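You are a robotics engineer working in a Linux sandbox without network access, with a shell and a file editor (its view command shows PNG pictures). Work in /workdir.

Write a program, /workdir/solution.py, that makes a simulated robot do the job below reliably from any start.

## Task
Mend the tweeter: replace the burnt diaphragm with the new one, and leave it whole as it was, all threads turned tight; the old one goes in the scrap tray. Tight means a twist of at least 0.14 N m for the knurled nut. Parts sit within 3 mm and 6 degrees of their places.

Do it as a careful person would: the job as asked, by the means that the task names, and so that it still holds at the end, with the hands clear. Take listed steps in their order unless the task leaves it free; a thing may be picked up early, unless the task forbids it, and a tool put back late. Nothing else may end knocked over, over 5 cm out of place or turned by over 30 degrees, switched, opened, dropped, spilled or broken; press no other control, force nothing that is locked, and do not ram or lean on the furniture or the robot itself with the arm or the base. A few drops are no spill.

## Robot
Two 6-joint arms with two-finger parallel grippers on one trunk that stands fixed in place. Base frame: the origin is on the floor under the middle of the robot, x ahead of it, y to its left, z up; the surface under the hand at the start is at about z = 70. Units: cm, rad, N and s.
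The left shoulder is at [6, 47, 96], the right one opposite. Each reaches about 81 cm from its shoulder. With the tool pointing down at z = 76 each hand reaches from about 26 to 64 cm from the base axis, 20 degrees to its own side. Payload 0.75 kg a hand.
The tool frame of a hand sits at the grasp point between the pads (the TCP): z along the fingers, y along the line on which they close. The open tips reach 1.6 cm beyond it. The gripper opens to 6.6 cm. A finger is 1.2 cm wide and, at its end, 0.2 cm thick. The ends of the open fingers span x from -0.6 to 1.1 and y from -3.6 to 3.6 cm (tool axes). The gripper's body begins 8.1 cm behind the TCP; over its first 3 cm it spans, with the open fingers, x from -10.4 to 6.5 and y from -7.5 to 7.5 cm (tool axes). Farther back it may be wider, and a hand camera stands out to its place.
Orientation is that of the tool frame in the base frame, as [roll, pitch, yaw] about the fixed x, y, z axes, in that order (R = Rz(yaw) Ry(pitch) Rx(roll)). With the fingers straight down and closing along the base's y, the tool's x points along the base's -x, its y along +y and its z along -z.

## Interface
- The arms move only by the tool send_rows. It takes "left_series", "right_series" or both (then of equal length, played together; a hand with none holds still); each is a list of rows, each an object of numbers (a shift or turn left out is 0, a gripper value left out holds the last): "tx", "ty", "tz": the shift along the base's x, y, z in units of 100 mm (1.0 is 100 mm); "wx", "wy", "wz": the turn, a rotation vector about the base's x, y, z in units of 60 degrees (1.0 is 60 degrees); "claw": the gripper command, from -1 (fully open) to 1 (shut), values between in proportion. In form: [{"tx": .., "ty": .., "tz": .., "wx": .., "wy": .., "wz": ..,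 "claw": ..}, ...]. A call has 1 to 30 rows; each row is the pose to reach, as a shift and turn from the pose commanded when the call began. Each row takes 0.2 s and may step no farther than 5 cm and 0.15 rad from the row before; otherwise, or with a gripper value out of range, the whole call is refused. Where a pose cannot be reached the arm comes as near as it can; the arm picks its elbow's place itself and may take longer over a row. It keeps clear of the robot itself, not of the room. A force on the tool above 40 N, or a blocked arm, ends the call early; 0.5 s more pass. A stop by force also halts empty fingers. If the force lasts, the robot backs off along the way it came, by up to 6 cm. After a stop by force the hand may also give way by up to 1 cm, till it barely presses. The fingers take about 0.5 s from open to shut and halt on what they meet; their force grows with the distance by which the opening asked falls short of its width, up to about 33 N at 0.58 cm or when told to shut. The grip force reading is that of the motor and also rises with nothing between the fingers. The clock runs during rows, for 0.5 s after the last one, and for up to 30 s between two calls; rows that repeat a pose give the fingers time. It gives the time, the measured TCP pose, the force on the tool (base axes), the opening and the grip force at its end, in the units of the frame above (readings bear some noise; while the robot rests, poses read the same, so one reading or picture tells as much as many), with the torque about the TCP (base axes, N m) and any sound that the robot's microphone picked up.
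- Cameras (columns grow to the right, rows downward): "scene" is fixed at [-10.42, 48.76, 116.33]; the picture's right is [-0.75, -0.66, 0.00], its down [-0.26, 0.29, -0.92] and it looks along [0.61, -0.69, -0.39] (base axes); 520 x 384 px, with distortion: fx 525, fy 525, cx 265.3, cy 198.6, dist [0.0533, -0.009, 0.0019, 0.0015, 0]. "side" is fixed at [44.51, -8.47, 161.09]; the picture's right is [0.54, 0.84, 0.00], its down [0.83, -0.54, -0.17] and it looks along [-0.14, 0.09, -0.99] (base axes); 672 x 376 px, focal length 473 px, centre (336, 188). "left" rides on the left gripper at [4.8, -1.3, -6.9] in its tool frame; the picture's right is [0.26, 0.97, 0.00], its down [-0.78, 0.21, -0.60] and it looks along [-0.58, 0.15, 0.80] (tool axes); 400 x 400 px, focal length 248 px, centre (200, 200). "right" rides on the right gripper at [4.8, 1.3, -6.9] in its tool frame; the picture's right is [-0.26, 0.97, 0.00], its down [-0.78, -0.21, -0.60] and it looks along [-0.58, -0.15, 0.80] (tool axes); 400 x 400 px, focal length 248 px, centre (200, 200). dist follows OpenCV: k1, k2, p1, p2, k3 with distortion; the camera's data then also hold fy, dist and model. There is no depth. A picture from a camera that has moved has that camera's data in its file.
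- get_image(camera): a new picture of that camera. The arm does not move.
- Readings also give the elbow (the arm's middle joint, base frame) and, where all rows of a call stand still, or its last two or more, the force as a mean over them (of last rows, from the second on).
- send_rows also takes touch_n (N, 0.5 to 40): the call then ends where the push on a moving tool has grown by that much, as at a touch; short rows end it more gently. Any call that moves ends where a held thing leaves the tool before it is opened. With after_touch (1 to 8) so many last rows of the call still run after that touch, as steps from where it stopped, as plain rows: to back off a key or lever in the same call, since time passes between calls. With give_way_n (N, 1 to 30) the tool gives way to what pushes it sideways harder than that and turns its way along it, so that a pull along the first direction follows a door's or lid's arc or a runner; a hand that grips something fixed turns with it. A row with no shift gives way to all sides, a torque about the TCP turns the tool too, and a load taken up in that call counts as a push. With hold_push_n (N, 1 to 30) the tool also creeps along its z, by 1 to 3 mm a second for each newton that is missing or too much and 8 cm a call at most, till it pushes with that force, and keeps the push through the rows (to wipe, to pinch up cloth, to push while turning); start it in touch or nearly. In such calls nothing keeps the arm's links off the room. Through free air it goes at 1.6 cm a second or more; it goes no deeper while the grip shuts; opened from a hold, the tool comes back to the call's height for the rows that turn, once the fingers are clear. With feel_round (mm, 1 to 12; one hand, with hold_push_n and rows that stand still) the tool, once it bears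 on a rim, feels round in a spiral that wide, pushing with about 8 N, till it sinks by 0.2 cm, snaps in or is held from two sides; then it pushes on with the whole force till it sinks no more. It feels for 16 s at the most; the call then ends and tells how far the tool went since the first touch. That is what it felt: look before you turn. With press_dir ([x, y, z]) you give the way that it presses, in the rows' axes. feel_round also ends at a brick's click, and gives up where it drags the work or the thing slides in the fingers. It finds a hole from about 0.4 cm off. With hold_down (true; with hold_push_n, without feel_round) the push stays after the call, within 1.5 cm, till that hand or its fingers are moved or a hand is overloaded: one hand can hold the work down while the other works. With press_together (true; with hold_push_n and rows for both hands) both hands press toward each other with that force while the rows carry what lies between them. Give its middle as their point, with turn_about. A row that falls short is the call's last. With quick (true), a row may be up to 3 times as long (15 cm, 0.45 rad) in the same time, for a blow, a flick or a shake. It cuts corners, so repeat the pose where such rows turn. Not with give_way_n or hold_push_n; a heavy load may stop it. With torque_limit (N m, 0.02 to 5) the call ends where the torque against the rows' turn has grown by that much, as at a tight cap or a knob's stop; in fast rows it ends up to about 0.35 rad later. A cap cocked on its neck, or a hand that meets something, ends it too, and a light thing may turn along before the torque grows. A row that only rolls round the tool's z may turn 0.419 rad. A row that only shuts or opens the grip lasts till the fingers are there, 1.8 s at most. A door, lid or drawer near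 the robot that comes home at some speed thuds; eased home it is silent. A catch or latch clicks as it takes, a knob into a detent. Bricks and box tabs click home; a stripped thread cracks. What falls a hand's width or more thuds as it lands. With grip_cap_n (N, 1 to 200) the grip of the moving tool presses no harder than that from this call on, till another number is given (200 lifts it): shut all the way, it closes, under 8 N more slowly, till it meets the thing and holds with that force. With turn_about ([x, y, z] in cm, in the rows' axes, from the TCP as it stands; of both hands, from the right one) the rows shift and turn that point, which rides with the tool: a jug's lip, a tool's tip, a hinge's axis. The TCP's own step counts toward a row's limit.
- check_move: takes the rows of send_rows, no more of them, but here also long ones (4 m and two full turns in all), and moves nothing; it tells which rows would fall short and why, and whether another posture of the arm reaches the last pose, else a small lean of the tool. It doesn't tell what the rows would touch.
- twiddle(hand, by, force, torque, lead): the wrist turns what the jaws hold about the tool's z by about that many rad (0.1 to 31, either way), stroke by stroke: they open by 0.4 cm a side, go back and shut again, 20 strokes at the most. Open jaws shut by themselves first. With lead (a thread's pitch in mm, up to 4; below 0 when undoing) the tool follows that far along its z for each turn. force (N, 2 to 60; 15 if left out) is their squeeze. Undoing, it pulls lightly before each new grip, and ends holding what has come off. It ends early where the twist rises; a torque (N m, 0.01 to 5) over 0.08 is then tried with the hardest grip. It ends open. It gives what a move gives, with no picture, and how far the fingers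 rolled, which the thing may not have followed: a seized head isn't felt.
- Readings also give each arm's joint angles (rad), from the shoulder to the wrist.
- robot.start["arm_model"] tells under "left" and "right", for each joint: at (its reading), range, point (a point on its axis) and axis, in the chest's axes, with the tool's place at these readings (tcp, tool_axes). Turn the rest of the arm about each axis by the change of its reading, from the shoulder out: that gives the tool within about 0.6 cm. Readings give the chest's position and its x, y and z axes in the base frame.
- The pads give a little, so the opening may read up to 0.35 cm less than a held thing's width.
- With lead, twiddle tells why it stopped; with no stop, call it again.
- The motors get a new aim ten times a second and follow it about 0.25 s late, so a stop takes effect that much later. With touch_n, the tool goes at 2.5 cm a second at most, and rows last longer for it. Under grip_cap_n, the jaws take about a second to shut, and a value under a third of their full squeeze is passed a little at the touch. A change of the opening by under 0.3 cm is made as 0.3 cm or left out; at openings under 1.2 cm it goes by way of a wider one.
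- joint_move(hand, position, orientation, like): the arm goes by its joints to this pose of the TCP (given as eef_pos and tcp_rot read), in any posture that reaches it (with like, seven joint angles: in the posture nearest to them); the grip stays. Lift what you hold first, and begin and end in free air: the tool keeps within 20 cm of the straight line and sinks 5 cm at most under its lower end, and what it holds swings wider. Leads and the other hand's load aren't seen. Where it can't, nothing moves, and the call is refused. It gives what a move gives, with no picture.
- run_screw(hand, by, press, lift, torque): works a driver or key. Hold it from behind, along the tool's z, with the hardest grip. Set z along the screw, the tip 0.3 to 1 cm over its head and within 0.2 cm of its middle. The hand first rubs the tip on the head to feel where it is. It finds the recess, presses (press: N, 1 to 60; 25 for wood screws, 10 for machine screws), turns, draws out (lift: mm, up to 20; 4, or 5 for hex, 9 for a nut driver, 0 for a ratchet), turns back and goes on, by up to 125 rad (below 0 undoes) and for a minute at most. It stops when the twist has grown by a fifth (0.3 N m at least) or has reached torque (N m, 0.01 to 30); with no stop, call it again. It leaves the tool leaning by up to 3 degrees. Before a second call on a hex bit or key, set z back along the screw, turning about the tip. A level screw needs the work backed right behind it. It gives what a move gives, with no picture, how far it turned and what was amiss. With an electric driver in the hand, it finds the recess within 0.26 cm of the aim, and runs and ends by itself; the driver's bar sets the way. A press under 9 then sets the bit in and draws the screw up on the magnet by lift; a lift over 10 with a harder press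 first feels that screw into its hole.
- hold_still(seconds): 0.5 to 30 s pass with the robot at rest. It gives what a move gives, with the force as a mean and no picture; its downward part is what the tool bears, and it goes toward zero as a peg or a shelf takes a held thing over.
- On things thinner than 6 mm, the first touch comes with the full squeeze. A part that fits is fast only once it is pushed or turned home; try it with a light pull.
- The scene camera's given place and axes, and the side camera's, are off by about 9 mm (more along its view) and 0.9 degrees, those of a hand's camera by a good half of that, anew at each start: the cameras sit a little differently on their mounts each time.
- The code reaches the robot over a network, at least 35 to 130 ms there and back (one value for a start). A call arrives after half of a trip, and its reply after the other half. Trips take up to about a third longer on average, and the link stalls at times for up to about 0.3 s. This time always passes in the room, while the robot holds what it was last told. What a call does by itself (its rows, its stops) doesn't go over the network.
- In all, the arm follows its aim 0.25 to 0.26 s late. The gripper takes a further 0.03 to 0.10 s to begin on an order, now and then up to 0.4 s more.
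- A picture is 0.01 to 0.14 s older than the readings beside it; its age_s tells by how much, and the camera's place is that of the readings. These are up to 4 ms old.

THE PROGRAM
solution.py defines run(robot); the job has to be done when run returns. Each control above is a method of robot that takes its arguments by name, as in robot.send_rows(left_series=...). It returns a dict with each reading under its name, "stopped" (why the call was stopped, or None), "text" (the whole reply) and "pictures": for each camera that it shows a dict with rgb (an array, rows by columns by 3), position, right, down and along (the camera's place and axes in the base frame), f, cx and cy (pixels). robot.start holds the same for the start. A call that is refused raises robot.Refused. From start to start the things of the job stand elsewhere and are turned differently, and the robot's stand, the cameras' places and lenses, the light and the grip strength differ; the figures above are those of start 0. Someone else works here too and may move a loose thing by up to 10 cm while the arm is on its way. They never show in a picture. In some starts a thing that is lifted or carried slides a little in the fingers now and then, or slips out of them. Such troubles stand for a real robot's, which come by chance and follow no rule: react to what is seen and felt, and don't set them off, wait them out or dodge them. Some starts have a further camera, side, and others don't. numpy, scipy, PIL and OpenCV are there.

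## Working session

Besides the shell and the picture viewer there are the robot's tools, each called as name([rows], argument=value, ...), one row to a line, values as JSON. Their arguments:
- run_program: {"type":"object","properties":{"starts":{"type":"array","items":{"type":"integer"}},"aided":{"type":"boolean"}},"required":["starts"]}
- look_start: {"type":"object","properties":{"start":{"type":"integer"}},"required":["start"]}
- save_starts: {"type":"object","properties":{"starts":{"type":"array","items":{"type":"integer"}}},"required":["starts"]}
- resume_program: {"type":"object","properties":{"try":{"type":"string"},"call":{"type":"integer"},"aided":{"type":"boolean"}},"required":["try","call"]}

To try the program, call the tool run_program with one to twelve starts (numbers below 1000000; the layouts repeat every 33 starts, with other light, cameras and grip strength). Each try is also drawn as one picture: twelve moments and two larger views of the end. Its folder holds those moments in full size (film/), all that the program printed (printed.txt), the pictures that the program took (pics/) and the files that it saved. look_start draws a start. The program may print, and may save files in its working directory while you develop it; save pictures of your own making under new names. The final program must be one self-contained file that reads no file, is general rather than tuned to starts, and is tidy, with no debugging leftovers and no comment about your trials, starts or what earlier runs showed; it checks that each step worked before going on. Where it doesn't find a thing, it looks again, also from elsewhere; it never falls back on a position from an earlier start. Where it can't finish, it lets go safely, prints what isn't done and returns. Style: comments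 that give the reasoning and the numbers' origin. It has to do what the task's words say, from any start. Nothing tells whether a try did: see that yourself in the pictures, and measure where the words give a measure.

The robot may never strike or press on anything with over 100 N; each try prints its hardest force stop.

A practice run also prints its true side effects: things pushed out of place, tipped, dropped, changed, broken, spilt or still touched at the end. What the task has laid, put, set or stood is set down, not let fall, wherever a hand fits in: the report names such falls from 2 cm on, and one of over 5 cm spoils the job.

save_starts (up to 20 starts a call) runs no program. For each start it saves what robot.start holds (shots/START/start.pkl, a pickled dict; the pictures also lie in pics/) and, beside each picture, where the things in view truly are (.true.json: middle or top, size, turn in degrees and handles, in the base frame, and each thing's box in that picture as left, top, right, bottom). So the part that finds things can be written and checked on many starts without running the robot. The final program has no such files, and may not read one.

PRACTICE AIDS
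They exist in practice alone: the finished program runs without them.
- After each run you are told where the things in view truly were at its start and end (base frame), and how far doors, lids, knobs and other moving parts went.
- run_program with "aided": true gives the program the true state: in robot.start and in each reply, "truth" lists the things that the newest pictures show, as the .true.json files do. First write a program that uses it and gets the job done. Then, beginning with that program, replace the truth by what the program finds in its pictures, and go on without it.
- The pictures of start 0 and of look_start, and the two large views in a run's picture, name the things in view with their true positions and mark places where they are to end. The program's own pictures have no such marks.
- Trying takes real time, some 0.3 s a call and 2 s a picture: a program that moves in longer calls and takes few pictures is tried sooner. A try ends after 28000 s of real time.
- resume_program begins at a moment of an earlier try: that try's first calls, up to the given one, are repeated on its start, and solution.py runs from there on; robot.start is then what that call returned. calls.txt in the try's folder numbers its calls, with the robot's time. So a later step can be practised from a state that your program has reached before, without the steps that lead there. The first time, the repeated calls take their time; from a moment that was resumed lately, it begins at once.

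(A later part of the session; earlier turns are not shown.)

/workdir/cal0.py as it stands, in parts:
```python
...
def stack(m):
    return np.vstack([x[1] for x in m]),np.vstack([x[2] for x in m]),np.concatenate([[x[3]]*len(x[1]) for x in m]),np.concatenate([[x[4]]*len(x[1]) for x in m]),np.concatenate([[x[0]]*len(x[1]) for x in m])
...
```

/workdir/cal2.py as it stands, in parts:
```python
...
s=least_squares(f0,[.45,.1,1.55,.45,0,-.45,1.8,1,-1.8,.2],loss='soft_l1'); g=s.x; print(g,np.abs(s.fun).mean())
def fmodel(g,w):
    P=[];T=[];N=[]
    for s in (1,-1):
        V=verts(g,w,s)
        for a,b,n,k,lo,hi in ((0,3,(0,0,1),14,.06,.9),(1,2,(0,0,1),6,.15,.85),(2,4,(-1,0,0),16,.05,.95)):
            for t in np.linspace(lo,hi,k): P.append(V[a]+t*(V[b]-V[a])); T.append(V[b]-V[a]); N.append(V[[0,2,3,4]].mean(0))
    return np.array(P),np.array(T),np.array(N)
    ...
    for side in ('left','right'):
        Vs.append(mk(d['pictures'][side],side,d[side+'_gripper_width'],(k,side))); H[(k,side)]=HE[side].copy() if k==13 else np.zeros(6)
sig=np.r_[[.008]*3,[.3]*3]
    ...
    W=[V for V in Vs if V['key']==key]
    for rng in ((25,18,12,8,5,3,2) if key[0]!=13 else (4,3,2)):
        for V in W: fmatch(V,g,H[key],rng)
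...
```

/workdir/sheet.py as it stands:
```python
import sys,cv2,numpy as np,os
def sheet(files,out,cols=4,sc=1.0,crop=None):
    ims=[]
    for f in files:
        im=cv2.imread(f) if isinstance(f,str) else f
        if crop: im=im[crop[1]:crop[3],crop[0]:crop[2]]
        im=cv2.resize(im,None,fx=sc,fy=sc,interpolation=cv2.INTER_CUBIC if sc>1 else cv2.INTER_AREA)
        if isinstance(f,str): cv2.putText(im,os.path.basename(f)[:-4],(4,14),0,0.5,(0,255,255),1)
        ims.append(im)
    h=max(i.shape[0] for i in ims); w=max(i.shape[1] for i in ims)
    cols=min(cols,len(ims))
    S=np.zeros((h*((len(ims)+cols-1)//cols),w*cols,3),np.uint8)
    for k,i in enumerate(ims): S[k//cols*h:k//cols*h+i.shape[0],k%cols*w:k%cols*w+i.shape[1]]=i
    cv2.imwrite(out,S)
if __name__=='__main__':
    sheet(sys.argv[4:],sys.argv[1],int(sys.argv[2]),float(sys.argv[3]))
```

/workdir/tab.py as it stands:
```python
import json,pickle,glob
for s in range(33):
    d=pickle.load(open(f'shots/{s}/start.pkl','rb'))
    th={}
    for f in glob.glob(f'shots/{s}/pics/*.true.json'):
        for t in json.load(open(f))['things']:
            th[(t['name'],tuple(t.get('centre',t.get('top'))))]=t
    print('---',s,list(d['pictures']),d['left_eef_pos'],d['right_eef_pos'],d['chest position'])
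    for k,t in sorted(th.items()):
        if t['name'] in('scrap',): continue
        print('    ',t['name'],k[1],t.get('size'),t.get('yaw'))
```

View /workdir/v/a.png

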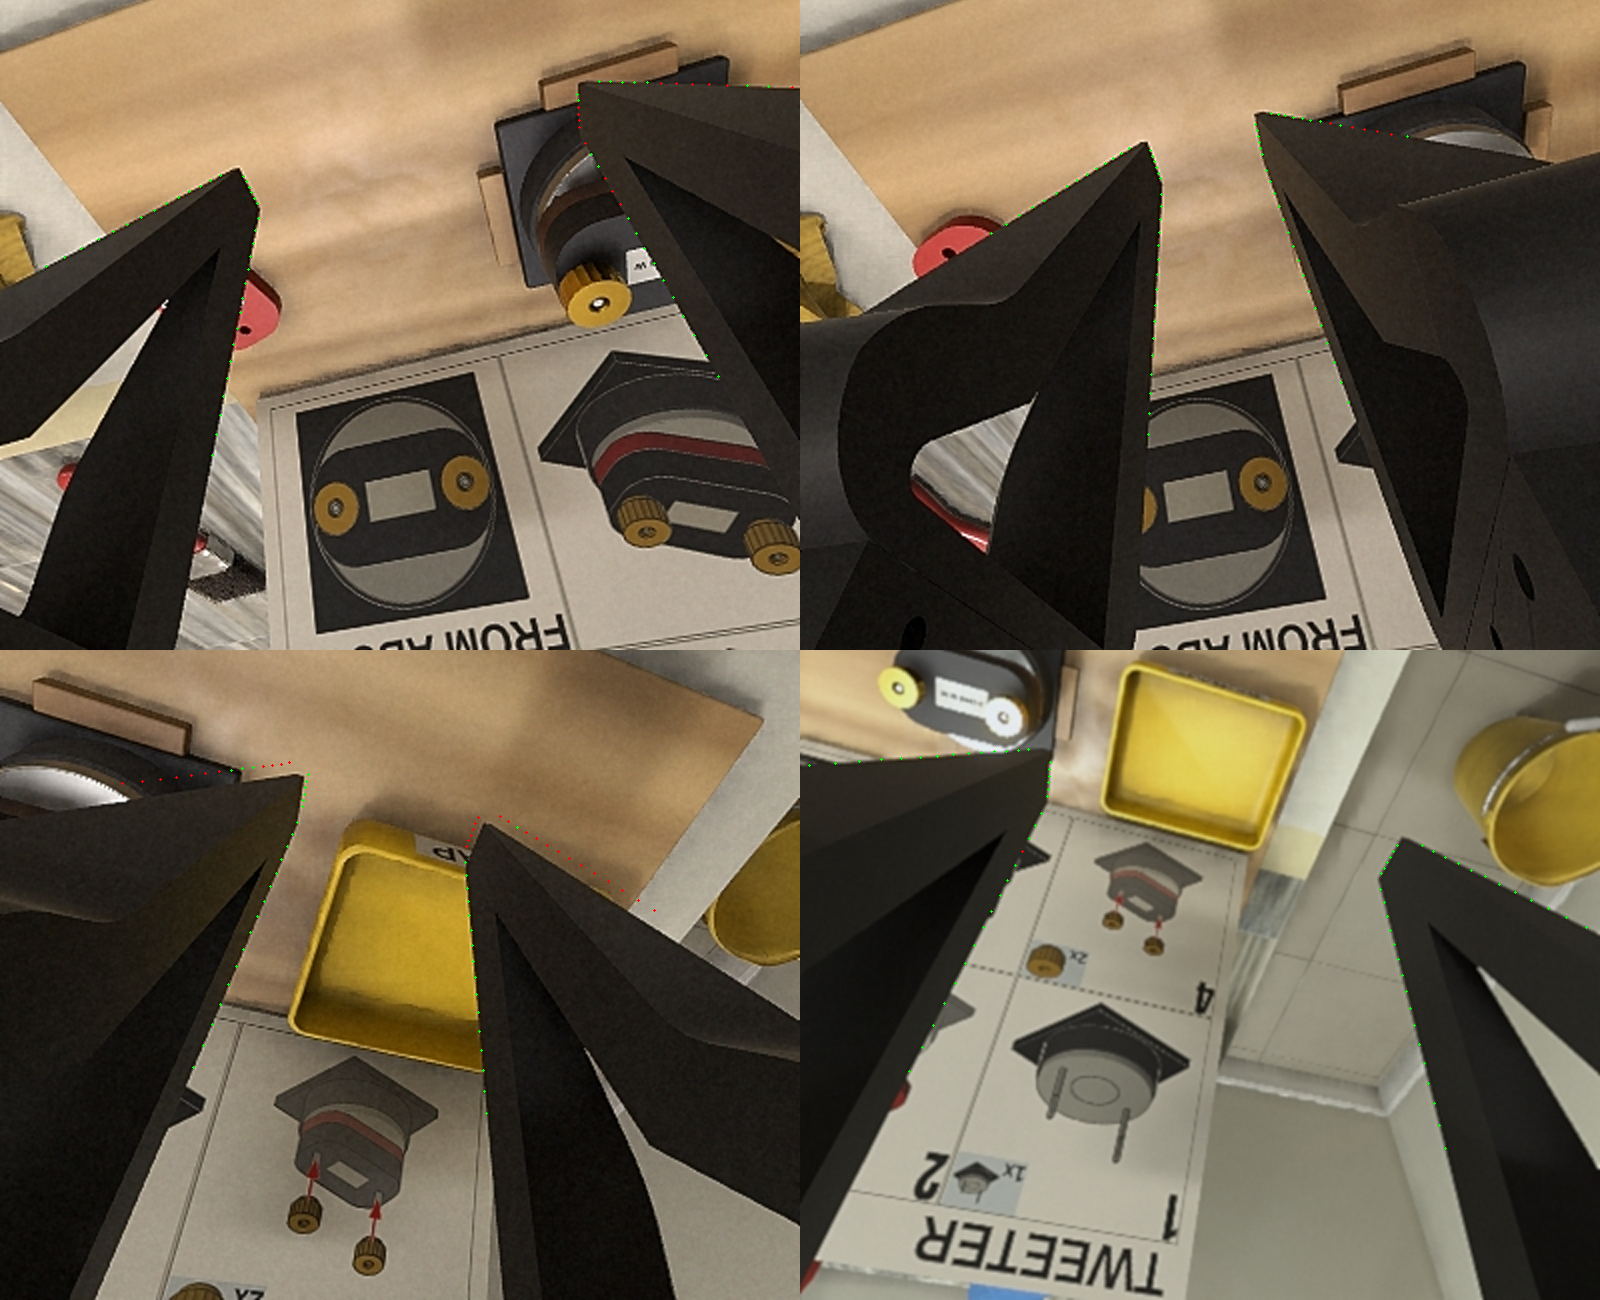

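```bash
cd /workdir; sed -i 's/((25,18,12,8,5,3,2) if key\[0\]!=13 else (4,3,2))/(25,18,12,8,5,3,2)/; s/^def fmodel/g=np.array([0.873,0.21,1.815,0.834,-0.011,-0.101,1.668,1.794,-1.806,0.454])\ndef fmodel/; s/HE\[side\].copy() if k==13 else np.zeros(6)/np.zeros(6)/' cal2.py; cat >> cal2.py <<'E'
print(sorted([(round(V['ok'].mean(),2),V['key']) for V in Vs])[:8])
E
python3 cal2.py
```

```text
[ 0.834  0.035  2.327  0.834  0.017 -0.121  1.811  1.779 -1.939  0.505] 1.2053893314371313
[ 0.838  0.221  1.717  0.834 -0.007 -0.135  1.61   1.778 -1.816  0.456] 0.09651361219584947 [0.254 0.291 0.319 0.45 ]
[ 0.836  0.223  1.717  0.834 -0.006 -0.136  1.605  1.787 -1.821  0.458] 0.07795794680713317 [0.287 0.289 0.304 0.46 ]
[ 0.835  0.225  1.718  0.834 -0.006 -0.137  1.604  1.789 -1.823  0.458] 0.07224554754795466 [0.261 0.287 0.312 0.429]
[ 0.835  0.224  1.718  0.834 -0.006 -0.137  1.603  1.791 -1.824  0.459] 0.06863532215356723 [0.238 0.272 0.345 0.4  ]
[ 0.835  0.225  1.718  0.834 -0.006 -0.137  1.603  1.791 -1.824  0.459] 0.07128227502107448 [0.22  0.267 0.336 0.422]
[ 0.835  0.225  1.718  0.834 -0.006 -0.137  1.603  1.791 -1.824  0.459] 0.07451844587922216 [0.223 0.249 0.338 0.355]
left mean [ 0.06  -0.027 -0.096 -0.085 -0.016  0.093] sd [0.284 0.223 0.244 0.315 0.357 0.377] 13: [ 0.289  0.127 -0.507 -0.257  0.379  0.492]
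right mean [ 0.009  0.028  0.069  0.045  0.036 -0.093] sd [0.213 0.237 0.357 0.475 0.282 0.423] 13: [-0.053 -0.443 -0.173 -0.26  -0.353 -0.257]
post sd [0.128 0.149 0.101 0.02  0.026 0.04 ]
[(np.float64(0.42), (10, 'right')), (np.float64(0.53), (3, 'left')), (np.float64(0.68), (15, 'right')), (np.float64(0.74), (22, 'right')), (np.float64(0.74), (24, 'right')), (np.float64(0.76), (13, 'left')), (np.float64(0.78), (13, 'left')), (np.float64(0.78), (14, 'left'))]
```

```bash
cd /workdir; mkdir -p src old; mv cal*.py cal0.pkl exp*.py tab.py old/ 2>/dev/null
cat > src/a_head.py <<'E'
import cv2
import numpy as np
from scipy.spatial.transform import Rotation

UP = np.array([0.0, 0.0, 1.0])


class Trouble(Exception):
    """A step that could not be done."""


# ---------------------------------------------------------------- poses (4 x 4, cm)

def turn(vector):
    return Rotation.from_rotvec(vector).as_matrix()


def turn_vector(R):
    return Rotation.from_matrix(R).as_rotvec()


def pose(p=(0, 0, 0), R=None):
    T = np.eye(4)
    T[:3, 3] = p
    if R is not None:
        T[:3, :3] = R
    return T


def flat(x, y, z=0.0, yaw=0.0):
    """The pose of a thing that lies level."""
    return pose((x, y, z), turn(UP * yaw))


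def downward(p, yaw):
    """A tool pose with the fingers straight down; at yaw 0 they close along y."""
    return pose(p, turn(UP * yaw) @ np.diag([-1.0, 1.0, -1.0]))


def inv(T):
    return pose(-T[:3, :3].T @ T[:3, 3], T[:3, :3].T)


def apply(T, points):
    return np.asarray(points, float) @ T[:3, :3].T + T[:3, 3]


def twist(six):
    """A small pose change from its rotation vector and shift."""
    return pose(six[3:], turn(six[:3]))


def untwist(T):
    return np.r_[turn_vector(T[:3, :3]), T[:3, 3]]


def shifted(T, by):
    return pose(by) @ T


def between(A, B, share):
    w = turn_vector(B[:3, :3] @ A[:3, :3].T)
    return pose(A[:3, 3] + share * (B[:3, 3] - A[:3, 3]), turn(share * w) @ A[:3, :3])


def yaw_of(T):
    return float(np.arctan2(-T[0, 1], T[1, 1]))


def tilt_of(T):
    return float(np.arccos(np.clip(T[2, 2], -1, 1)))


def wrap(angle, period=2 * np.pi):
    return (angle + period / 2) % period - period / 2


def spread(turns, shifts):
    """A covariance for a pose from its standard deviations (rad, cm)."""
    return np.diag(np.r_[np.broadcast_to(turns, 3), np.broadcast_to(shifts, 3)] ** 2)


class Chain:
    """One arm's kinematics, from the model that the robot gives at the start."""

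    def __init__(self, start, side):
        model = start["arm_model"][side]
        chest = pose(start["chest position"], np.array(start["chest axes"], float).T)
        # One of the seven listed joints is a dummy without an axis.
        self.used = [i for i, a in enumerate(model["axis"]) if np.linalg.norm(a) > 0.5]
        self.zero = np.array(model["at"])[self.used]
        self.limits = np.array(model["range"])[self.used]
        self.points = apply(chest, np.array(model["point"])[self.used])
        axes = np.array(model["axis"])[self.used] @ chest[:3, :3].T
        self.axes = axes / np.linalg.norm(axes, axis=1)[:, None]
        self.crosses = np.array([np.cross(np.eye(3), a) for a in self.axes])
        tool_axes = chest[:3, :3] @ np.array(model["tool_axes"]).T
        self.tool = pose(apply(chest, model["tcp"]), Rotation.from_matrix(tool_axes).as_matrix())
        self.shoulder = self.points[1]
        self.hand = float(np.linalg.norm(self.tool[:3, 3] - self.points[4]))
        self.span = float(np.linalg.norm(self.points[2] - self.points[1])
                          + np.linalg.norm(self.points[4] - self.points[2]))

    def forward(self, q, jacobian=False):
        T, axes, points = np.eye(4), [], []
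        for axis, point, K, angle in zip(self.axes, self.points, self.crosses, q - self.zero):
            axes.append(T[:3, :3] @ axis)
            points.append(apply(T, point))
            R = np.eye(3) + np.sin(angle) * K + (1 - np.cos(angle)) * K @ K
            T = T @ pose(point - R @ point, R)
        T = T @ self.tool
        if not jacobian:
            return T
        axes = np.array(axes)
        return T, np.vstack([axes.T, np.cross(axes, T[:3, 3] - np.array(points)).T])

    def inverse(self, goal, q):
        """The joint angles nearest to q that give this pose, or come as near as can be."""
        q = np.array(q, float)
        weight = np.r_[[self.hand] * 3, 1, 1, 1]
        for _ in range(60):
            T, J = self.forward(q, True)
            error = weight * np.r_[turn_vector(goal[:3, :3] @ T[:3, :3].T), goal[:3, 3] - T[:3, 3]]
            if np.abs(error).max() < 1e-3:
                break
            J = J * weight[:, None]
            step = np.linalg.solve(J.T @ J + 0.05 * np.eye(6), J.T @ error)
            q += step * min(1.0, 0.3 / max(np.abs(step).max(), 1e-9))
            q = np.clip(q, self.limits[:, 0], self.limits[:, 1])
        return q


E
cat > src/b_shapes.py <<'E'
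# ---------------------------------------------------------------- the shapes of things
# Sizes are in cm and were measured by fitting these outlines to close pictures from many
# sides. The room's frame here is the tweeter's: the origin lies on the board under the
# magnet's axis, x points away from the robot, and the studs stand on the y axis.

PLATE_HALF, PLATE_TOP = 4.5, 0.6
MAGNET_RADIUS, STEEL_RADIUS, STEEL_TOP = 4.1, 3.95, 3.2
STUD_Y, STUD_TOP, STUD_RADIUS = 3.0, 6.9, 0.2
PART_HALF, PART_CORNER = (2.4, 4.0), 1.8     # the outline of cover and diaphragms
FLANGE, COVER_HEIGHT = 0.9, 1.53
LABEL_HALF = (0.8, 1.5)
HOLE_RADIUS = 0.3
NUT_RADIUS, NUT_FACE, NUT_HEIGHT = 1.1, 1.07, 1.4
TIP = 1.7                                    # how far the fingertips reach beyond the TCP

# Which way the colour changes from inside an edge to outside it, as weights of R, G, B.
BRIGHTER, DARKER, ANY = (1, 1, 1), (-1, -1, -1), (0, 0, 0)
LESS_RED, MORE_RED = (-1, 1, 0), (1, -1, 0)


def circle(radius, count, centre=(0, 0)):
    """Points on a circle and their outward normals."""
    angles = np.arange(count) * 2 * np.pi / count
    normals = np.c_[np.cos(angles), np.sin(angles)]
    return normals * radius + centre, normals


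def rounded(half, corner, step):
    """Points on a rounded rectangle and their outward normals."""
    inner = np.array(half) - corner
    points, normals = [], []
    for axis in (0, 1):
        count = max(1, round(2 * inner[1 - axis] / step))
        for along in ((np.arange(count) + 0.5) / count * 2 - 1) * inner[1 - axis]:
            for sign in (1, -1):
                normal = np.eye(2)[axis] * sign
                points.append(normal * half[axis] + np.eye(2)[1 - axis] * along)
                normals.append(normal)
    count = 4 * round(corner * np.pi / 2 / step)
    for angle in (np.arange(count) + 0.5) * 2 * np.pi / max(count, 1):
        normal = np.array([np.cos(angle), np.sin(angle)])
        points.append(np.sign(normal) * inner + corner * normal)
        normals.append(normal)
    return np.array(points), np.array(normals)


def lifted(points, z):
    return np.c_[points, np.broadcast_to(z, len(points))]


def prism(points, bottom, top):
    return np.r_[lifted(points, bottom), lifted(points, top)]


def edges(outline, z, change, keep=slice(None)):
    """A table of edge points: place, tangent, outward direction and colour change."""
    points, normals = outline
    normals = lifted(normals, 0.0)
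    table = np.c_[lifted(points, z), np.cross(UP, normals), normals,
                  np.broadcast_to(change, (len(points), 3))]
    return table[keep]


def facing(outline, eye):
    """Where an upright wall shows its face to the eye, so that its foot is the outline."""
    points, normals = outline
    return ((eye[:2] - points) * normals).sum(axis=1) > 0


def clear_of(table, eye, radius, top):
    """The edge points that an upright cylinder round the origin doesn't hide."""
    points = table[:, :3]
    rise = np.clip((top - points[:, 2]) / (eye[2] - points[:, 2]), 0, 1)
    ray = (eye - points)[:, :2]
    share = np.clip(-(points[:, :2] * ray).sum(axis=1) / (ray * ray).sum(axis=1), 0, rise)
    return table[np.linalg.norm(points[:, :2] + share[:, None] * ray, axis=1) > radius]


PLATE_OUTLINE = rounded((PLATE_HALF, PLATE_HALF), 0.25, 0.42)
STEEL_OUTLINE = circle(STEEL_RADIUS, 72)
PART_OUTLINE = rounded(PART_HALF, PART_CORNER, 0.35)
LABEL_OUTLINE = rounded(LABEL_HALF, 0.1, 0.25)
NUT_OUTLINE = circle(NUT_FACE, 36)


def magnet_edges(eye):
    """The black plate against the wood, and the rim of the bright steel top."""
    points, normals = PLATE_OUTLINE
    front = facing(PLATE_OUTLINE, eye)
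    # Cleats, 5 cm long, hide the foot in the middle of each side.
    by_cleat = np.abs((points * normals[:, ::-1]).sum(axis=1)) < 3.0
    plate = edges(PLATE_OUTLINE, np.where(front, 0.0, PLATE_TOP), BRIGHTER, ~(front & by_cleat))
    return np.r_[clear_of(plate, eye, MAGNET_RADIUS + 0.15, STEEL_TOP),
                 edges(STEEL_OUTLINE, STEEL_TOP, DARKER)]


def cover_edges(eye):
    foot = facing(PART_OUTLINE, eye)
    return np.r_[edges(PART_OUTLINE, COVER_HEIGHT, ANY, ~foot),
                 edges(LABEL_OUTLINE, COVER_HEIGHT, DARKER)]


def diaphragm_edges(eye):
    holes = [edges(circle(HOLE_RADIUS, 10, (0, y)), FLANGE, ANY) for y in (-STUD_Y, STUD_Y)]
    return np.vstack([edges(PART_OUTLINE, FLANGE, ANY)] + holes)


def nut_edges(eye):
    return np.r_[edges(NUT_OUTLINE, NUT_HEIGHT, ANY), edges(circle(HOLE_RADIUS, 12), NUT_HEIGHT, DARKER[:1] * 0 + BRIGHTER)]


def finger_corners(width, sign):
    """In the tool's frame: the tip's outer front, inner front and inner back corners, then a
    point up the outer front edge and one up the inner back edge."""
    corners = np.array([[0.835, 0.225, 1.718], [0.835, -0.006, 1.718], [-0.137, -0.006, 1.718],
                        [1.603, 1.791, -2.0], [-1.824, 0.459, -3.0]])
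    corners[:, 1] = sign * (corners[:, 1] + width / 2)
    return corners


def finger_edges(width):
    """The three straight edges that outline each finger near its tip."""
    rows = []
    for sign in (1, -1):
        corners = finger_corners(width, sign)
        middle = corners[[0, 2, 3, 4]].mean(axis=0)
        for a, b, count, first, last in ((0, 3, 14, 0.06, 0.9), (1, 2, 6, 0.15, 0.85),
                                         (2, 4, 16, 0.05, 0.95)):
            along = corners[b] - corners[a]
            for share in np.linspace(first, last, count):
                point = corners[a] + share * along
                rows.append(np.r_[point, along, point - middle, BRIGHTER])
    return np.array(rows)


def finger_solids(width):
    """Convex pieces that hold the fingers as far up as a hand's camera sees them."""
    solids = []
    for sign in (1, -1):
        corners = finger_corners(width, sign)
        upper = np.array([[1.7, 0.4, -2.0], [2.0, 0.6, -4.0], [2.0, 2.7, -4.0],
                          [-2.4, 0.6, -4.6], [-2.4, 2.9, -4.6]])
        shoulder = np.array([[x, y, z] for x, z in ((2.0, -3.0), (3.0, -4.2), (2.8, -6.0), (0.0, -6.0))
                             for y in (0.5, 3.2)])
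        for extra in (upper, shoulder):
            extra[:, 1] = sign * (extra[:, 1] + width / 2)
        solids += [np.r_[corners, upper], shoulder]
    return solids


E
cat > src/c_vision.py <<'E'
# ---------------------------------------------------------------- fitting shapes to pictures

class Picture:
    """A hand camera's picture, with the means to fit edge models to it."""

    def __init__(self, data):
        self.rgb = np.asarray(data["rgb"])
        self.smooth = cv2.GaussianBlur(self.rgb.astype(np.float32), (0, 0), 0.6)
        self.size = np.array(self.rgb.shape[1::-1])
        self.f = float(data["f"])
        self.centre = np.array([data["cx"], data["cy"]]) - 0.5   # as an index of pixels
        self.camera = None                                        # its pose in the room

    def project(self, points):
        """Pixels of points that are given in the camera's frame."""
        return self.centre + self.f * points[..., :2] / np.maximum(points[..., 2:], 0.3)

    def mask(self, solids):
        """Where these convex solids (camera frame) lie in the picture, with a margin."""
        mask = np.zeros(self.rgb.shape[:2], np.uint8)
        for solid in solids:
            if solid[:, 2].max() > 0.3:
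                hull = cv2.convexHull(np.clip(self.project(solid), -3000, 3000).astype(np.int32))
                cv2.fillConvexPoly(mask, hull, 1)
        return cv2.dilate(mask, np.ones((5, 5), np.uint8)) > 0

    def shows(self, pixels, hidden):
        inside = ((pixels > 3) & (pixels < self.size - 4)).all(axis=-1)
        at = np.clip(np.round(pixels), 0, self.size - 1).astype(int)
        return inside if hidden is None else inside & ~hidden[at[..., 1], at[..., 0]]

    def trace(self, model, T, hidden):
        """The visible edge points of a thing at T (camera frame): pixels, outward normals,
        colour changes and how each moves along its normal with a twist of the thing."""
        table = model(inv(T)[:3, 3])
        points = apply(T, table[:, :3])
        pixels = self.project(points)
        seen = self.shows(pixels, hidden) & (points[:, 2] > 1.0)
        table, points, pixels = table[seen], points[seen], pixels[seen]
        along = self.project(points + 1e-3 * table[:, 3:6] @ T[:3, :3].T) - pixels
        outward = self.project(points + 1e-3 * table[:, 6:9] @ T[:3, :3].T) - pixels
        normals = np.c_[along[:, 1], -along[:, 0]]
        normals /= np.linalg.norm(normals, axis=1)[:, None] + 1e-12
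        normals *= np.where((normals * outward).sum(axis=1) < 0, -1, 1)[:, None]
        slope = np.c_[normals, -(normals * points[:, :2]).sum(axis=1) / points[:, 2]]
        slope = (slope * self.f / points[:, 2:]) @ T[:3, :3]
        return pixels, normals, table[:, 9:], np.c_[np.cross(table[:, :3], slope), slope]

    def nearest_edges(self, pixels, normals, changes, reach):
        """How far along each normal the likeliest edge lies, and whether there is one."""
        steps = np.arange(-reach - 1, reach + 1.01, 0.5)
        across = np.c_[-normals[:, 1], normals[:, 0]]
        colours = 0
        for side in (-1, 0, 1):
            at = (pixels + side * across)[:, None] + steps[None, :, None] * normals[:, None]
            colours = colours + cv2.remap(self.smooth, at.astype(np.float32), None, cv2.INTER_LINEAR,
                                          borderMode=cv2.BORDER_REPLICATE) / 3
        change = colours[:, 2:] - colours[:, :-2]
        steps = steps[1:-1]
        strength = np.linalg.norm(change, axis=2)
        right_way = (change * changes[:, None]).sum(axis=2) >= 0
        middle = strength[:, 1:-1]
        peaks = (middle >= strength[:, :-2]) & (middle > strength[:, 2:]) & right_way[:, 1:-1]
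        score = np.where(peaks, middle * np.exp(-0.5 * (steps[1:-1] / (0.7 * reach)) ** 2), 0)
        rows, best = np.arange(len(pixels)), score.argmax(axis=1) + 1
        a, b, c = (strength[rows, best + k] for k in (-1, 0, 1))
        offsets = steps[best] + 0.25 * np.clip((a - c) / np.minimum(a - 2 * b + c, -1e-6), -2, 2)
        # The grain of the pictures stays under 6 levels a pixel.
        return offsets, (score.max(axis=1) > 0) & (b > 6)

    def fit(self, model, prior, covariance, hidden=None, start=None, reaches=(6, 4, 3, 2, 2)):
        """Fits a thing's pose (camera frame) to the edges, held by what is known already."""
        T = prior if start is None else start
        weight = np.linalg.inv(covariance)
        fit = Fit(T, covariance, 0.0, 0)
        for reach in reaches:
            pixels, normals, changes, J = self.trace(model, T, hidden)
            if len(pixels) < 8:
                return Fit(T, covariance, 0.0, 0)
            offsets, found = self.nearest_edges(pixels, normals, changes, reach)
            known, step, scale = untwist(inv(prior) @ T), np.zeros(6), reach / 4
            for _ in range(5):
                # Cauchy weights; neighbours err alike, so a point counts as 0.5 px at best.
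                w = found / (1 + ((offsets - J @ step) / scale) ** 2) / scale ** 2
                information = J.T @ (J * w[:, None]) + weight
                step = np.linalg.solve(information, J.T @ (w * offsets) - weight @ known)
            T = T @ twist(step)
            good = found & (np.abs(offsets - J @ step) < 0.8)
            fit = Fit(T, np.linalg.inv(information), float(good.mean()), len(good))
        return fit

    def search(self, model, starts, hidden, span):
        """Slides the model's edges over the picture from each start, by up to span pixels,
        and gives the pose that meets most edges."""
        blurred = cv2.GaussianBlur(self.smooth, (0, 0), 1.5)
        gx, gy = (cv2.Sobel(blurred, -1, *order) / 8 for order in ((1, 0), (0, 1)))
        if hidden is not None:
            gx[hidden], gy[hidden] = 0, 0
        grid = np.arange(-span, span + 1, 2)
        shifts = np.stack(np.meshgrid(grid, grid), axis=-1).reshape(-1, 1, 2)
        best = (-np.inf, starts[0], np.zeros(2))
        for T in starts:
            pixels, normals, changes, _ = self.trace(model, T, None)
            if len(pixels) < 8:
                continue
            at = (pixels[None] + shifts).astype(np.float32)
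            slope = (cv2.remap(gx, at, None, cv2.INTER_NEAREST) * normals[:, :1]
                     + cv2.remap(gy, at, None, cv2.INTER_NEAREST) * normals[:, 1:])
            signed = np.einsum("spc,pc->sp", slope, changes)
            meets = np.where(changes.any(axis=1), signed, np.abs(slope).sum(axis=2) - 3)
            score = np.clip(meets, -12, 12).mean(axis=1)
            if score.max() > best[0]:
                best = (score.max(), T, shifts[score.argmax(), 0])
        _, T, shift = best
        return shifted(T, np.r_[shift * T[2, 3] / self.f, 0])


class Fit:
    """A fitted pose, its covariance, and the share and number of edge points behind it."""

    def __init__(self, T, covariance, share, count):
        self.pose, self.covariance, self.share, self.count = T, covariance, share, count


E
cat > src/d_arm.py <<'E'
# ---------------------------------------------------------------- an arm

FULL_WIDTH = 6.6
SHOULDER, WRIST = 1, [3, 4, 5]


class Arm:
    """One arm, moved by the true pose of its tool in the room.

    The readings are off by a steady error in each joint. Those errors, the robot's place
    in the room and the camera's seat on its mount are the state of a Kalman filter that
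    each picture of the magnet improves. Friction leaves each joint a dead band; it is fed
    forward, and what is left is learned from the readings.
    """

    def __init__(self, robot, side):
        self.robot, self.side = robot, side
        self.sign = 1 if side == "left" else -1
        self.chain = Chain(robot.start, side)
        self.read(robot.start)
        self.command = self.chain.forward(self.q)
        self.aim = self.q.copy()
        # Joint errors, base shift and yaw, twist of the camera; spreads as the robot's data give.
        self.state = np.zeros(16)
        self.covariance = np.diag(np.r_[[0.04] * 6, 20, 20, 1.0, 0.1, [0.006] * 3, [0.4] * 3] ** 2)
        self.last_seen = self.q.copy()
        self.learned = np.zeros((2, 6))
        s = -self.sign
        axes = np.array([[-0.256 * s, 0.967, 0], [-0.778, -0.207 * s, -0.597], [-0.578, -0.153 * s, 0.802]])
        self.nominal_mount = pose((4.8, 1.3 * s, -6.9), Rotation.from_matrix(axes.T).as_matrix())

    # ---- where the tool is

    def read(self, reply):
        self.reply = reply
        seen = pose(reply[self.side + "_eef_pos"],
                    Rotation.from_euler("xyz", reply[self.side + "_tcp_rot"]).as_matrix())
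        # The pose is read more finely than the joints, which come in steps of 1.8 mrad.
        self.q = self.chain.inverse(seen, np.array(reply[self.side + "_joint angles"])[self.chain.used])
        self.width = float(reply[self.side + "_gripper_width"])

    def base(self, state=None):
        state = self.state if state is None else state
        return flat(*state[6:10])

    def mount(self, state=None):
        state = self.state if state is None else state
        return twist(state[10:]) @ self.nominal_mount

    def tool(self, state=None):
        state = self.state if state is None else state
        return self.base(state) @ self.chain.forward(self.q + state[:6])

    def camera(self, state=None):
        return self.tool(state) @ self.mount(state)

    def joints_for(self, T, near=None):
        near = self.q if near is None else near
        return self.chain.inverse(inv(self.base()) @ T, near + self.state[:6]) - self.state[:6]

    def jacobian(self, point):
        """How the joints turn the tool and shift one of its points, in the room."""
        T, J = self.chain.forward(self.q + self.state[:6], True)
        J[3:] += np.cross(J[:3].T, T[:3, :3] @ point).T
        R = self.base()[:3, :3]
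        return np.vstack([R @ J[:3], R @ J[3:]])

    # ---- seeing

    def picture(self):
        picture = Picture(self.robot.get_image(camera=self.side)["pictures"][self.side])
        picture.camera = self.camera()
        return picture

    def own_solids(self):
        return [apply(inv(self.mount()), solid) for solid in finger_solids(self.width)]

    def absorb(self, predict, fit_with, noise):
        """One step of the filter. predict gives a thing's pose in the camera's frame from a
        state; fit_with fits it to the picture from that pose and its covariance."""
        prior = predict(self.state)
        H = np.array([untwist(inv(prior) @ predict(self.state + 1e-5 * e)) / 1e-5 for e in np.eye(16)]).T
        S = H @ self.covariance @ H.T + noise
        fit = fit_with(prior, S)
        if fit is not None:
            gain = self.covariance @ H.T @ np.linalg.inv(S)
            self.state = self.state + gain @ untwist(inv(prior) @ fit.pose)
            self.covariance = self.covariance - gain @ (S - fit.covariance) @ gain.T
        return fit

    def see_fingers(self, picture):
        """Finds the camera's seat from the outlines of the fingers."""
        table = finger_edges(self.width)

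        def fit_with(prior, S):
            fits = [picture.fit(lambda eye: table, prior, S, start=start, reaches=reaches)
                    for start, reaches in (
                        (None, (4, 3, 2, 2)), (None, (25, 18, 12, 8, 5, 3, 2, 2)),
                        (picture.search(lambda eye: table, [prior], None, 30), (12, 8, 5, 3, 2, 2)))]
            best = max(fits, key=lambda fit: fit.share)
            return best if best.share > 0.7 else None

        return self.absorb(lambda state: inv(self.mount(state)), fit_with, spread(2e-4, 0.003))

    def see_magnet(self, picture, solids):
        """Corrects the arm's place from the magnet's edges; solids (room) may hide them."""
        # The links sag a little differently in each posture.
        moved = min(np.abs(self.q - self.last_seen)[:5].max(), 0.5)
        self.covariance[:6, :6] += np.eye(6) * (0.0003 + 0.006 * moved) ** 2

        def hidden_at(T):
            return picture.mask(self.own_solids() + [apply(T, solid) for solid in solids])

        def fit_with(prior, S):
            J = picture.trace(magnet_edges, prior, None)[3]
            if len(J) < 20:
                return None
            doubt = float(np.sqrt(np.einsum("pi,ij,pj->p", J, S, J).max()))
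            start = prior
            if doubt > 2.5:
                starts = [prior @ flat(0, 0, z, yaw) for z in (0, -0.8, 0.8, -1.6, 1.6)
                          for yaw in (0, -0.04, 0.04, -0.08, 0.08)][:25 if doubt > 6 else 1]
                start = picture.search(magnet_edges, starts, picture.mask(self.own_solids()),
                                       2 * int(min(1.5 * doubt, 25)))
                start = picture.fit(magnet_edges, prior, S, hidden_at(start), start, (8, 6, 4)).pose
            fit = picture.fit(magnet_edges, prior, S, hidden_at(start), start, (4, 3, 2, 2))
            return fit if fit.share > 0.6 and fit.count >= 15 else None

        # The read pose itself scatters by about 0.25 mm and 0.5 mrad.
        fit = self.absorb(lambda state: inv(self.camera(state)), fit_with, spread(5e-4, 0.025))
        if fit is not None:
            self.last_seen = self.q.copy()
            picture.camera = inv(fit.pose)
        return fit

    # ---- moving

    def band(self, q):
        """By how much each joint's command must lead it to turn it backward and forward.
        Measured with test moves; the shoulder's grows with the weight that it carries."""
        reach = np.linalg.norm((self.chain.forward(q)[:3, 3] - self.chain.shoulder)[:2])
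        middle = np.array([0.5, -0.55 * reach, -4, 1, -1, 0])
        half = np.array([2.5, 9 + 0.245 * reach, 8, 3, 4, 3])
        return np.array([middle - half, middle + half]) / 1000 + self.learned

    def play(self, aims, claw=None, **options):
        """Sends joint aims as rows, adding rows where a step would be too long."""
        poses, last = [], self.command
        for aim in aims:
            T = self.chain.forward(aim)
            step = untwist(inv(last) @ T)
            count = max(1, int(np.ceil(max(np.linalg.norm(step[:3]) / 0.145, np.linalg.norm(step[3:]) / 4.8))))
            poses += [between(last, T, k / count) for k in range(1, count + 1)]
            last = T
        for first in range(0, len(poses), 30):
            rows = []
            for T in poses[first:first + 30]:
                shift = (T[:3, 3] - self.command[:3, 3]) / 10
                spin = turn_vector(T[:3, :3] @ self.command[:3, :3].T) / (np.pi / 3)
                row = dict(zip(("tx", "ty", "tz", "wx", "wy", "wz"), map(float, np.r_[shift, spin])))
                if claw is not None:
                    row["claw"] = float(claw)
                rows.append(row)
            self.read(self.robot.send_rows(**{self.side + "_series": rows}, **options))
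            self.command = T
            if self.reply["stopped"]:
                self.guess_command()
                return False
        self.aim = np.array(aims[-1])
        return True

    def guess_command(self):
        self.aim = self.q + self.band(self.q).mean(axis=0)
        self.command = self.chain.forward(self.aim)

    def reset_command(self, T):
        """Goes to a pose of the base frame by joint_move, which leaves the command known."""
        like = np.zeros(7)
        self.aim = self.chain.inverse(T, self.q)
        like[self.chain.used] = self.aim
        self.read(self.robot.joint_move(hand=self.side, position=T[:3, 3].tolist(), like=like.tolist(),
                                        orientation=Rotation.from_matrix(T[:3, :3]).as_euler("xyz").tolist()))
        self.command = T

    def follow(self, path, claw=None, free=True):
        """Leads the joints along a path, each from the side of its band that it goes to."""
        before = self.q.copy()
        points = np.array([before] + list(path))
        way, aims = np.zeros(6), []
        for k in range(1, len(points)):
            # A joint turns round only for more than its stick-slip of some 2 mrad.
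            ahead = points[min(k + 2, len(points) - 1)] - points[k - 1]
            way = np.where(np.abs(ahead) > 0.002, np.sign(ahead), way)
            band = self.band(points[k])
            aims.append(points[k] + band.mean(axis=0) + way * (band[1] - band[0]) / 2)
        if not self.play(aims + aims[-1:], claw):
            return False
        if free:
            for j in np.flatnonzero(way):
                miss = points[-1, j] - self.q[j]
                if way[j] * (self.q[j] - before[j]) > 0.003 or way[j] * miss > 0.003:
                    self.learned[int(way[j] > 0), j] += 0.5 * np.clip(miss, -0.015, 0.015)
                    self.learned[int(way[j] < 0), j] += 0.2 * np.clip(miss, -0.015, 0.015)
        return True

    def move(self, goal, speed=2.5, claw=None, free=True):
        """Goes straight to a pose, by speed cm a row."""
        start = self.tool()
        end = self.joints_for(goal)
        count = int(np.ceil(max(np.linalg.norm(goal[:3, 3] - start[:3, 3]) / speed,
                                np.abs(end - self.q).max() / 0.13, 1)))
        path, q = [], self.q
        for k in range(1, count + 1):
            q = self.joints_for(between(start, goal, k / count), q)
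            path.append(q)
        return self.follow(path, claw, free)

    def nudge(self, change):
        """Turns joints by a few mrad. A short kick breaks the static friction; after it each
        command rests in the middle of its band, where the joint doesn't creep."""
        band = self.band(self.q)
        half = (band[1] - band[0]) / 2
        rest = self.q + change + band.mean(axis=0)
        self.play([rest + np.sign(change) * (half + 0.006), rest + np.sign(change) * half * 0.6])

    def miss(self, goal, point, landing):
        """The turn and shift that a point of the tool lacks. With a landing height it is
        judged where the shoulder alone would bring it down to that height."""
        T = self.tool()
        at, wanted = apply(T, point), apply(goal, point)
        if landing is not None:
            arc = self.jacobian(point)[3:, SHOULDER]
            at[:2] += arc[:2] / arc[2] * (landing - at[2])
        return np.r_[turn_vector(goal[:3, :3] @ T[:3, :3].T), wanted - at]

    def settle(self, goal, point=(0, 0, TIP), side=0.07, height=0.15, yaw=0.03, landing=None, tries=16):
        """Brings a point of the tool to its place at goal, within these bounds. The whole arm
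        comes to some mm; the wrist, whose friction is least, does the rest."""
        point = np.array(point, float)
        for _ in range(tries):
            miss = self.miss(goal, point, landing)
            off = np.linalg.norm(miss[3:5])
            if abs(miss[5]) > height or np.linalg.norm(miss[:2]) > 0.03 or off > 0.45:
                aside = self.miss(goal, point, None)[3:] - miss[3:]
                self.move(shifted(goal, -aside), speed=0.8)
            elif off > side or abs(miss[2]) > yaw:
                J = self.jacobian(point)[[2, 3, 4]][:, WRIST]
                change = np.zeros(6)
                change[WRIST] = np.linalg.solve(J, miss[[2, 3, 4]])
                least = np.array([0.6 * side / self.chain.hand] * 2 + [0.6 * yaw])
                change[WRIST] *= np.abs(change[WRIST]) > least
                self.nudge(change)
            else:
                return True
        return False

    def sink(self, depth, point=(0, 0, TIP)):
        """Lowers the tool by the shoulder alone, along an arc that miss() foresees."""
        band = self.band(self.q)
        change = -depth / self.jacobian(np.array(point, float))[5, SHOULDER]
        first = self.q + band.mean(axis=0)
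        first[SHOULDER] = self.q[SHOULDER] + band[1, SHOULDER]
        count = max(2, int(depth / 0.2))
        self.play([first + np.eye(6)[SHOULDER] * change * min(k / count, 1) for k in range(count + 2)])

    def open_to(self, width, **options):
        """Sets the opening and keeps the arm where it is."""
        rest = self.q + self.band(self.q).mean(axis=0)
        self.play([rest] * 3, claw=np.clip(1 - 2 * width / FULL_WIDTH, -1, 1), **options)


E
cat > src/dev.py <<'E'
# ---- development wrapper
import pickle, time, os
np.set_printoptions(precision=3,suppress=True,linewidth=200)
DEV=dict(pics=[],calls=[],n=0)
_pic=Arm.picture; _fit=Picture.fit; _play=Arm.play; _see=Arm.see_magnet; _settle=Arm.settle
def _picture(self):
    p=_pic(self); p.fits=[]; p.id=len(DEV['pics'])
    DEV['pics'].append(dict(rgb=p.rgb,side=self.side,q=self.q.copy(),state=self.state.copy(),cov=self.covariance.copy(),width=self.width,camera=p.camera.copy(),mount=self.mount(),fits=p.fits,t=self.reply['time'],call=DEV['n']))
    return p
def _fitd(self,model,prior,cov,hidden=None,*a,**k):
    f=_fit(self,model,prior,cov,hidden,*a,**k)
    if hasattr(self,'fits'):
        self.fits.append(dict(name=getattr(model,'__name__','?'),T=f.pose,prior=prior,share=f.share,count=f.count,px=self.trace(model,f.pose,hidden)[0].astype(np.float32)))
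    return f
def _playd(self,aims,claw=None,**k):
    r=_play(self,aims,claw,**k); DEV['n']+=1
    DEV['calls'].append(dict(side=self.side,t=self.reply['time'],q=self.q.copy(),aim=self.aim.copy(),tool=self.tool(),width=self.width,n=len(aims),learned=self.learned.copy()))
    if self.reply['stopped']: print('   STOPPED',self.reply['stopped'])
    snd=[l for l in self.reply['text'].split('\n') if 'sound' in l or 'hear' in l]
    if snd: print('   SOUND',self.reply['time'],snd)
    return r
def _seed(self,picture,solids):
    c=self.camera(); f=_see(self,picture,solids)
    if f is None: print(f'   pic {picture.id} {self.side[0]} magnet not seen',[(round(x["share"],2),x['count']) for x in picture.fits])
    else:
        d=picture.camera@inv(c); DEV['pics'][picture.id]['camera']=picture.camera.copy()
        print(f'   pic {picture.id} {self.side[0]} t={self.reply["time"]} magnet {f.share:.2f}/{f.count} innov mm',np.round(10*(apply(d,self.tool()[:3,3])-self.tool()[:3,3]),1),'deg',np.round(np.degrees(turn_vector(d[:3,:3])),2))
    return f
def _settled(self,goal,point=(0,0,TIP),*a,**k):
    n=DEV['n']; r=_settle(self,goal,point,*a,**k); m=self.miss(goal,np.array(point,float),k.get('landing'))
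    print(f'   settle {r} calls {DEV["n"]-n} miss mm',np.round(10*m[3:],1),'deg',np.round(np.degrees(m[:3]),1))
    return r
Arm.picture=_picture; Picture.fit=_fitd; Arm.play=_playd; Arm.see_magnet=_seed; Arm.settle=_settled
_run=run
def run(robot):
    try: _run(robot)
    finally: pickle.dump(DEV,open('dev.pkl','wb'))
E
cat > x1.py <<'E'
def stack_solids(parts=2,nuts=(-1,1)):
    s=[prism(PART_OUTLINE[0],STEEL_TOP,STEEL_TOP+(FLANGE if parts==1 else FLANGE+COVER_HEIGHT))] if parts else []
    return s+[prism(circle(NUT_RADIUS,16,(0,k*STUD_Y))[0],5.6,7.0) for k in nuts]+[prism(circle(.25,8,(0,k*STUD_Y))[0],3.2,6.9) for k in (-1,1)]
def truth(o,name): return [(t['centre'],t['yaw'],t['tilt']) for t in o['truth'] if t['name']==name]
def run(robot):
    T={t['name']:t for t in robot.start['truth']}
    c=np.array(T['driver magnet']['centre']); c[2]=71.2
    A=Arm(robot,'right'); L=Arm(robot,'left')
    L.reset_command(downward((30,28,98),0)); A.reset_command(downward((32,-14,96),0))
    A.state[6:9]=-c; A.covariance[6,6]=A.covariance[7,7]=1
    for w in (6.6,2.6):
        A.open_to(w); f=A.see_fingers(A.picture()); print('fingers',f and f.share,A.state[10:])
    A.open_to(6.6)
    for p,yaw in (((0,-2,19),0),((0,-1,13),.8),((0,-1,12),1.57),((0,-2,12),-.6)):
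        A.move(downward(p,yaw)); A.see_magnet(A.picture(),stack_solids())
    print(np.degrees(A.state[:6]),A.state[6:])
    A.move(downward((0,-3,9.6),0),claw=-.1); A.settle(downward((0,-3,9.6),0),side=.15,height=.3); A.see_magnet(A.picture(),stack_solids())
    g=downward((0,-3,5.63+.25+TIP),0)
    A.move(g,speed=.6); A.settle(g); A.see_magnet(A.picture(),stack_solids()); A.settle(g)
    A.open_to(0); print(A.reply['text'],A.tool()[:3,3]); A.see_magnet(A.picture(),stack_solids())
    for i in range(6):
        o=robot.twiddle(hand='right',by=-6.3,force=20,lead=-1.0); A.read(o)
        print([l for l in o['text'].split('\n') if not l.startswith(('left','chest'))],'tool',A.tool()[:3,3])
        p=A.picture(); A.see_magnet(p,stack_solids()); print(truth(robot.hold_still(seconds=.5),'knurled nut'))
        if A.width<2.4: break
E
cat > build.sh <<'E'
#!/bin/sh
# ./build.sh [task file] [nodev]
cd /workdir
cat src/a_head.py src/b_shapes.py src/c_vision.py src/d_arm.py ${1:-src/e_*.py} > solution.py
[ -z "$2" ] && cat src/dev.py >> solution.py
python3 -c "import ast;ast.parse(open('solution.py').read())"
E
chmod +x build.sh; ./build.sh x1.py
cat > show.py <<'E'
import sys,pickle,cv2,numpy as np
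from sheet import sheet
# show.py run cols scale ids... [-c x0,y0,x1,y1] [-n]
a=sys.argv[1:]; crop=None; plain='-n' in a
if plain: a.remove('-n')
if '-c' in a: i=a.index('-c'); crop=list(map(int,a[i+1].split(','))); del a[i:i+2]
import glob
D=pickle.load(open(glob.glob('runs/'+a[0]+'*/dev.pkl')[0],'rb')); sc=float(a[2]); ims=[]
for i in map(int,a[3:]):
    p=D['pics'][i]; im=cv2.resize(p['rgb'][:,:,::-1],None,fx=sc,fy=sc,interpolation=cv2.INTER_CUBIC)
    last={f['name']:f for f in p['fits']}
    for k,f in enumerate(last.values()):
        if not plain:
            for u,v in f['px']: cv2.circle(im,(int((u+.5)*sc),int((v+.5)*sc)),1,[(0,255,0),(255,255,0),(255,0,255),(255,0,0)][k%4],-1)
    if crop: im=np.ascontiguousarray(im[int(crop[1]*sc):int(crop[3]*sc),int(crop[0]*sc):int(crop[2]*sc)])
    cv2.putText(im,f"{i%len(D['pics'])} {p['side'][0]} t={p['t']} "+' '.join(f"{n[:3]}{f['share']:.2f}" for n,f in last.items()),(4,14),0,.5,(0,255,255),1); ims.append(im)
sheet(ims,'v/a.png',int(a[1]))
E
```

```text
(no output)
```

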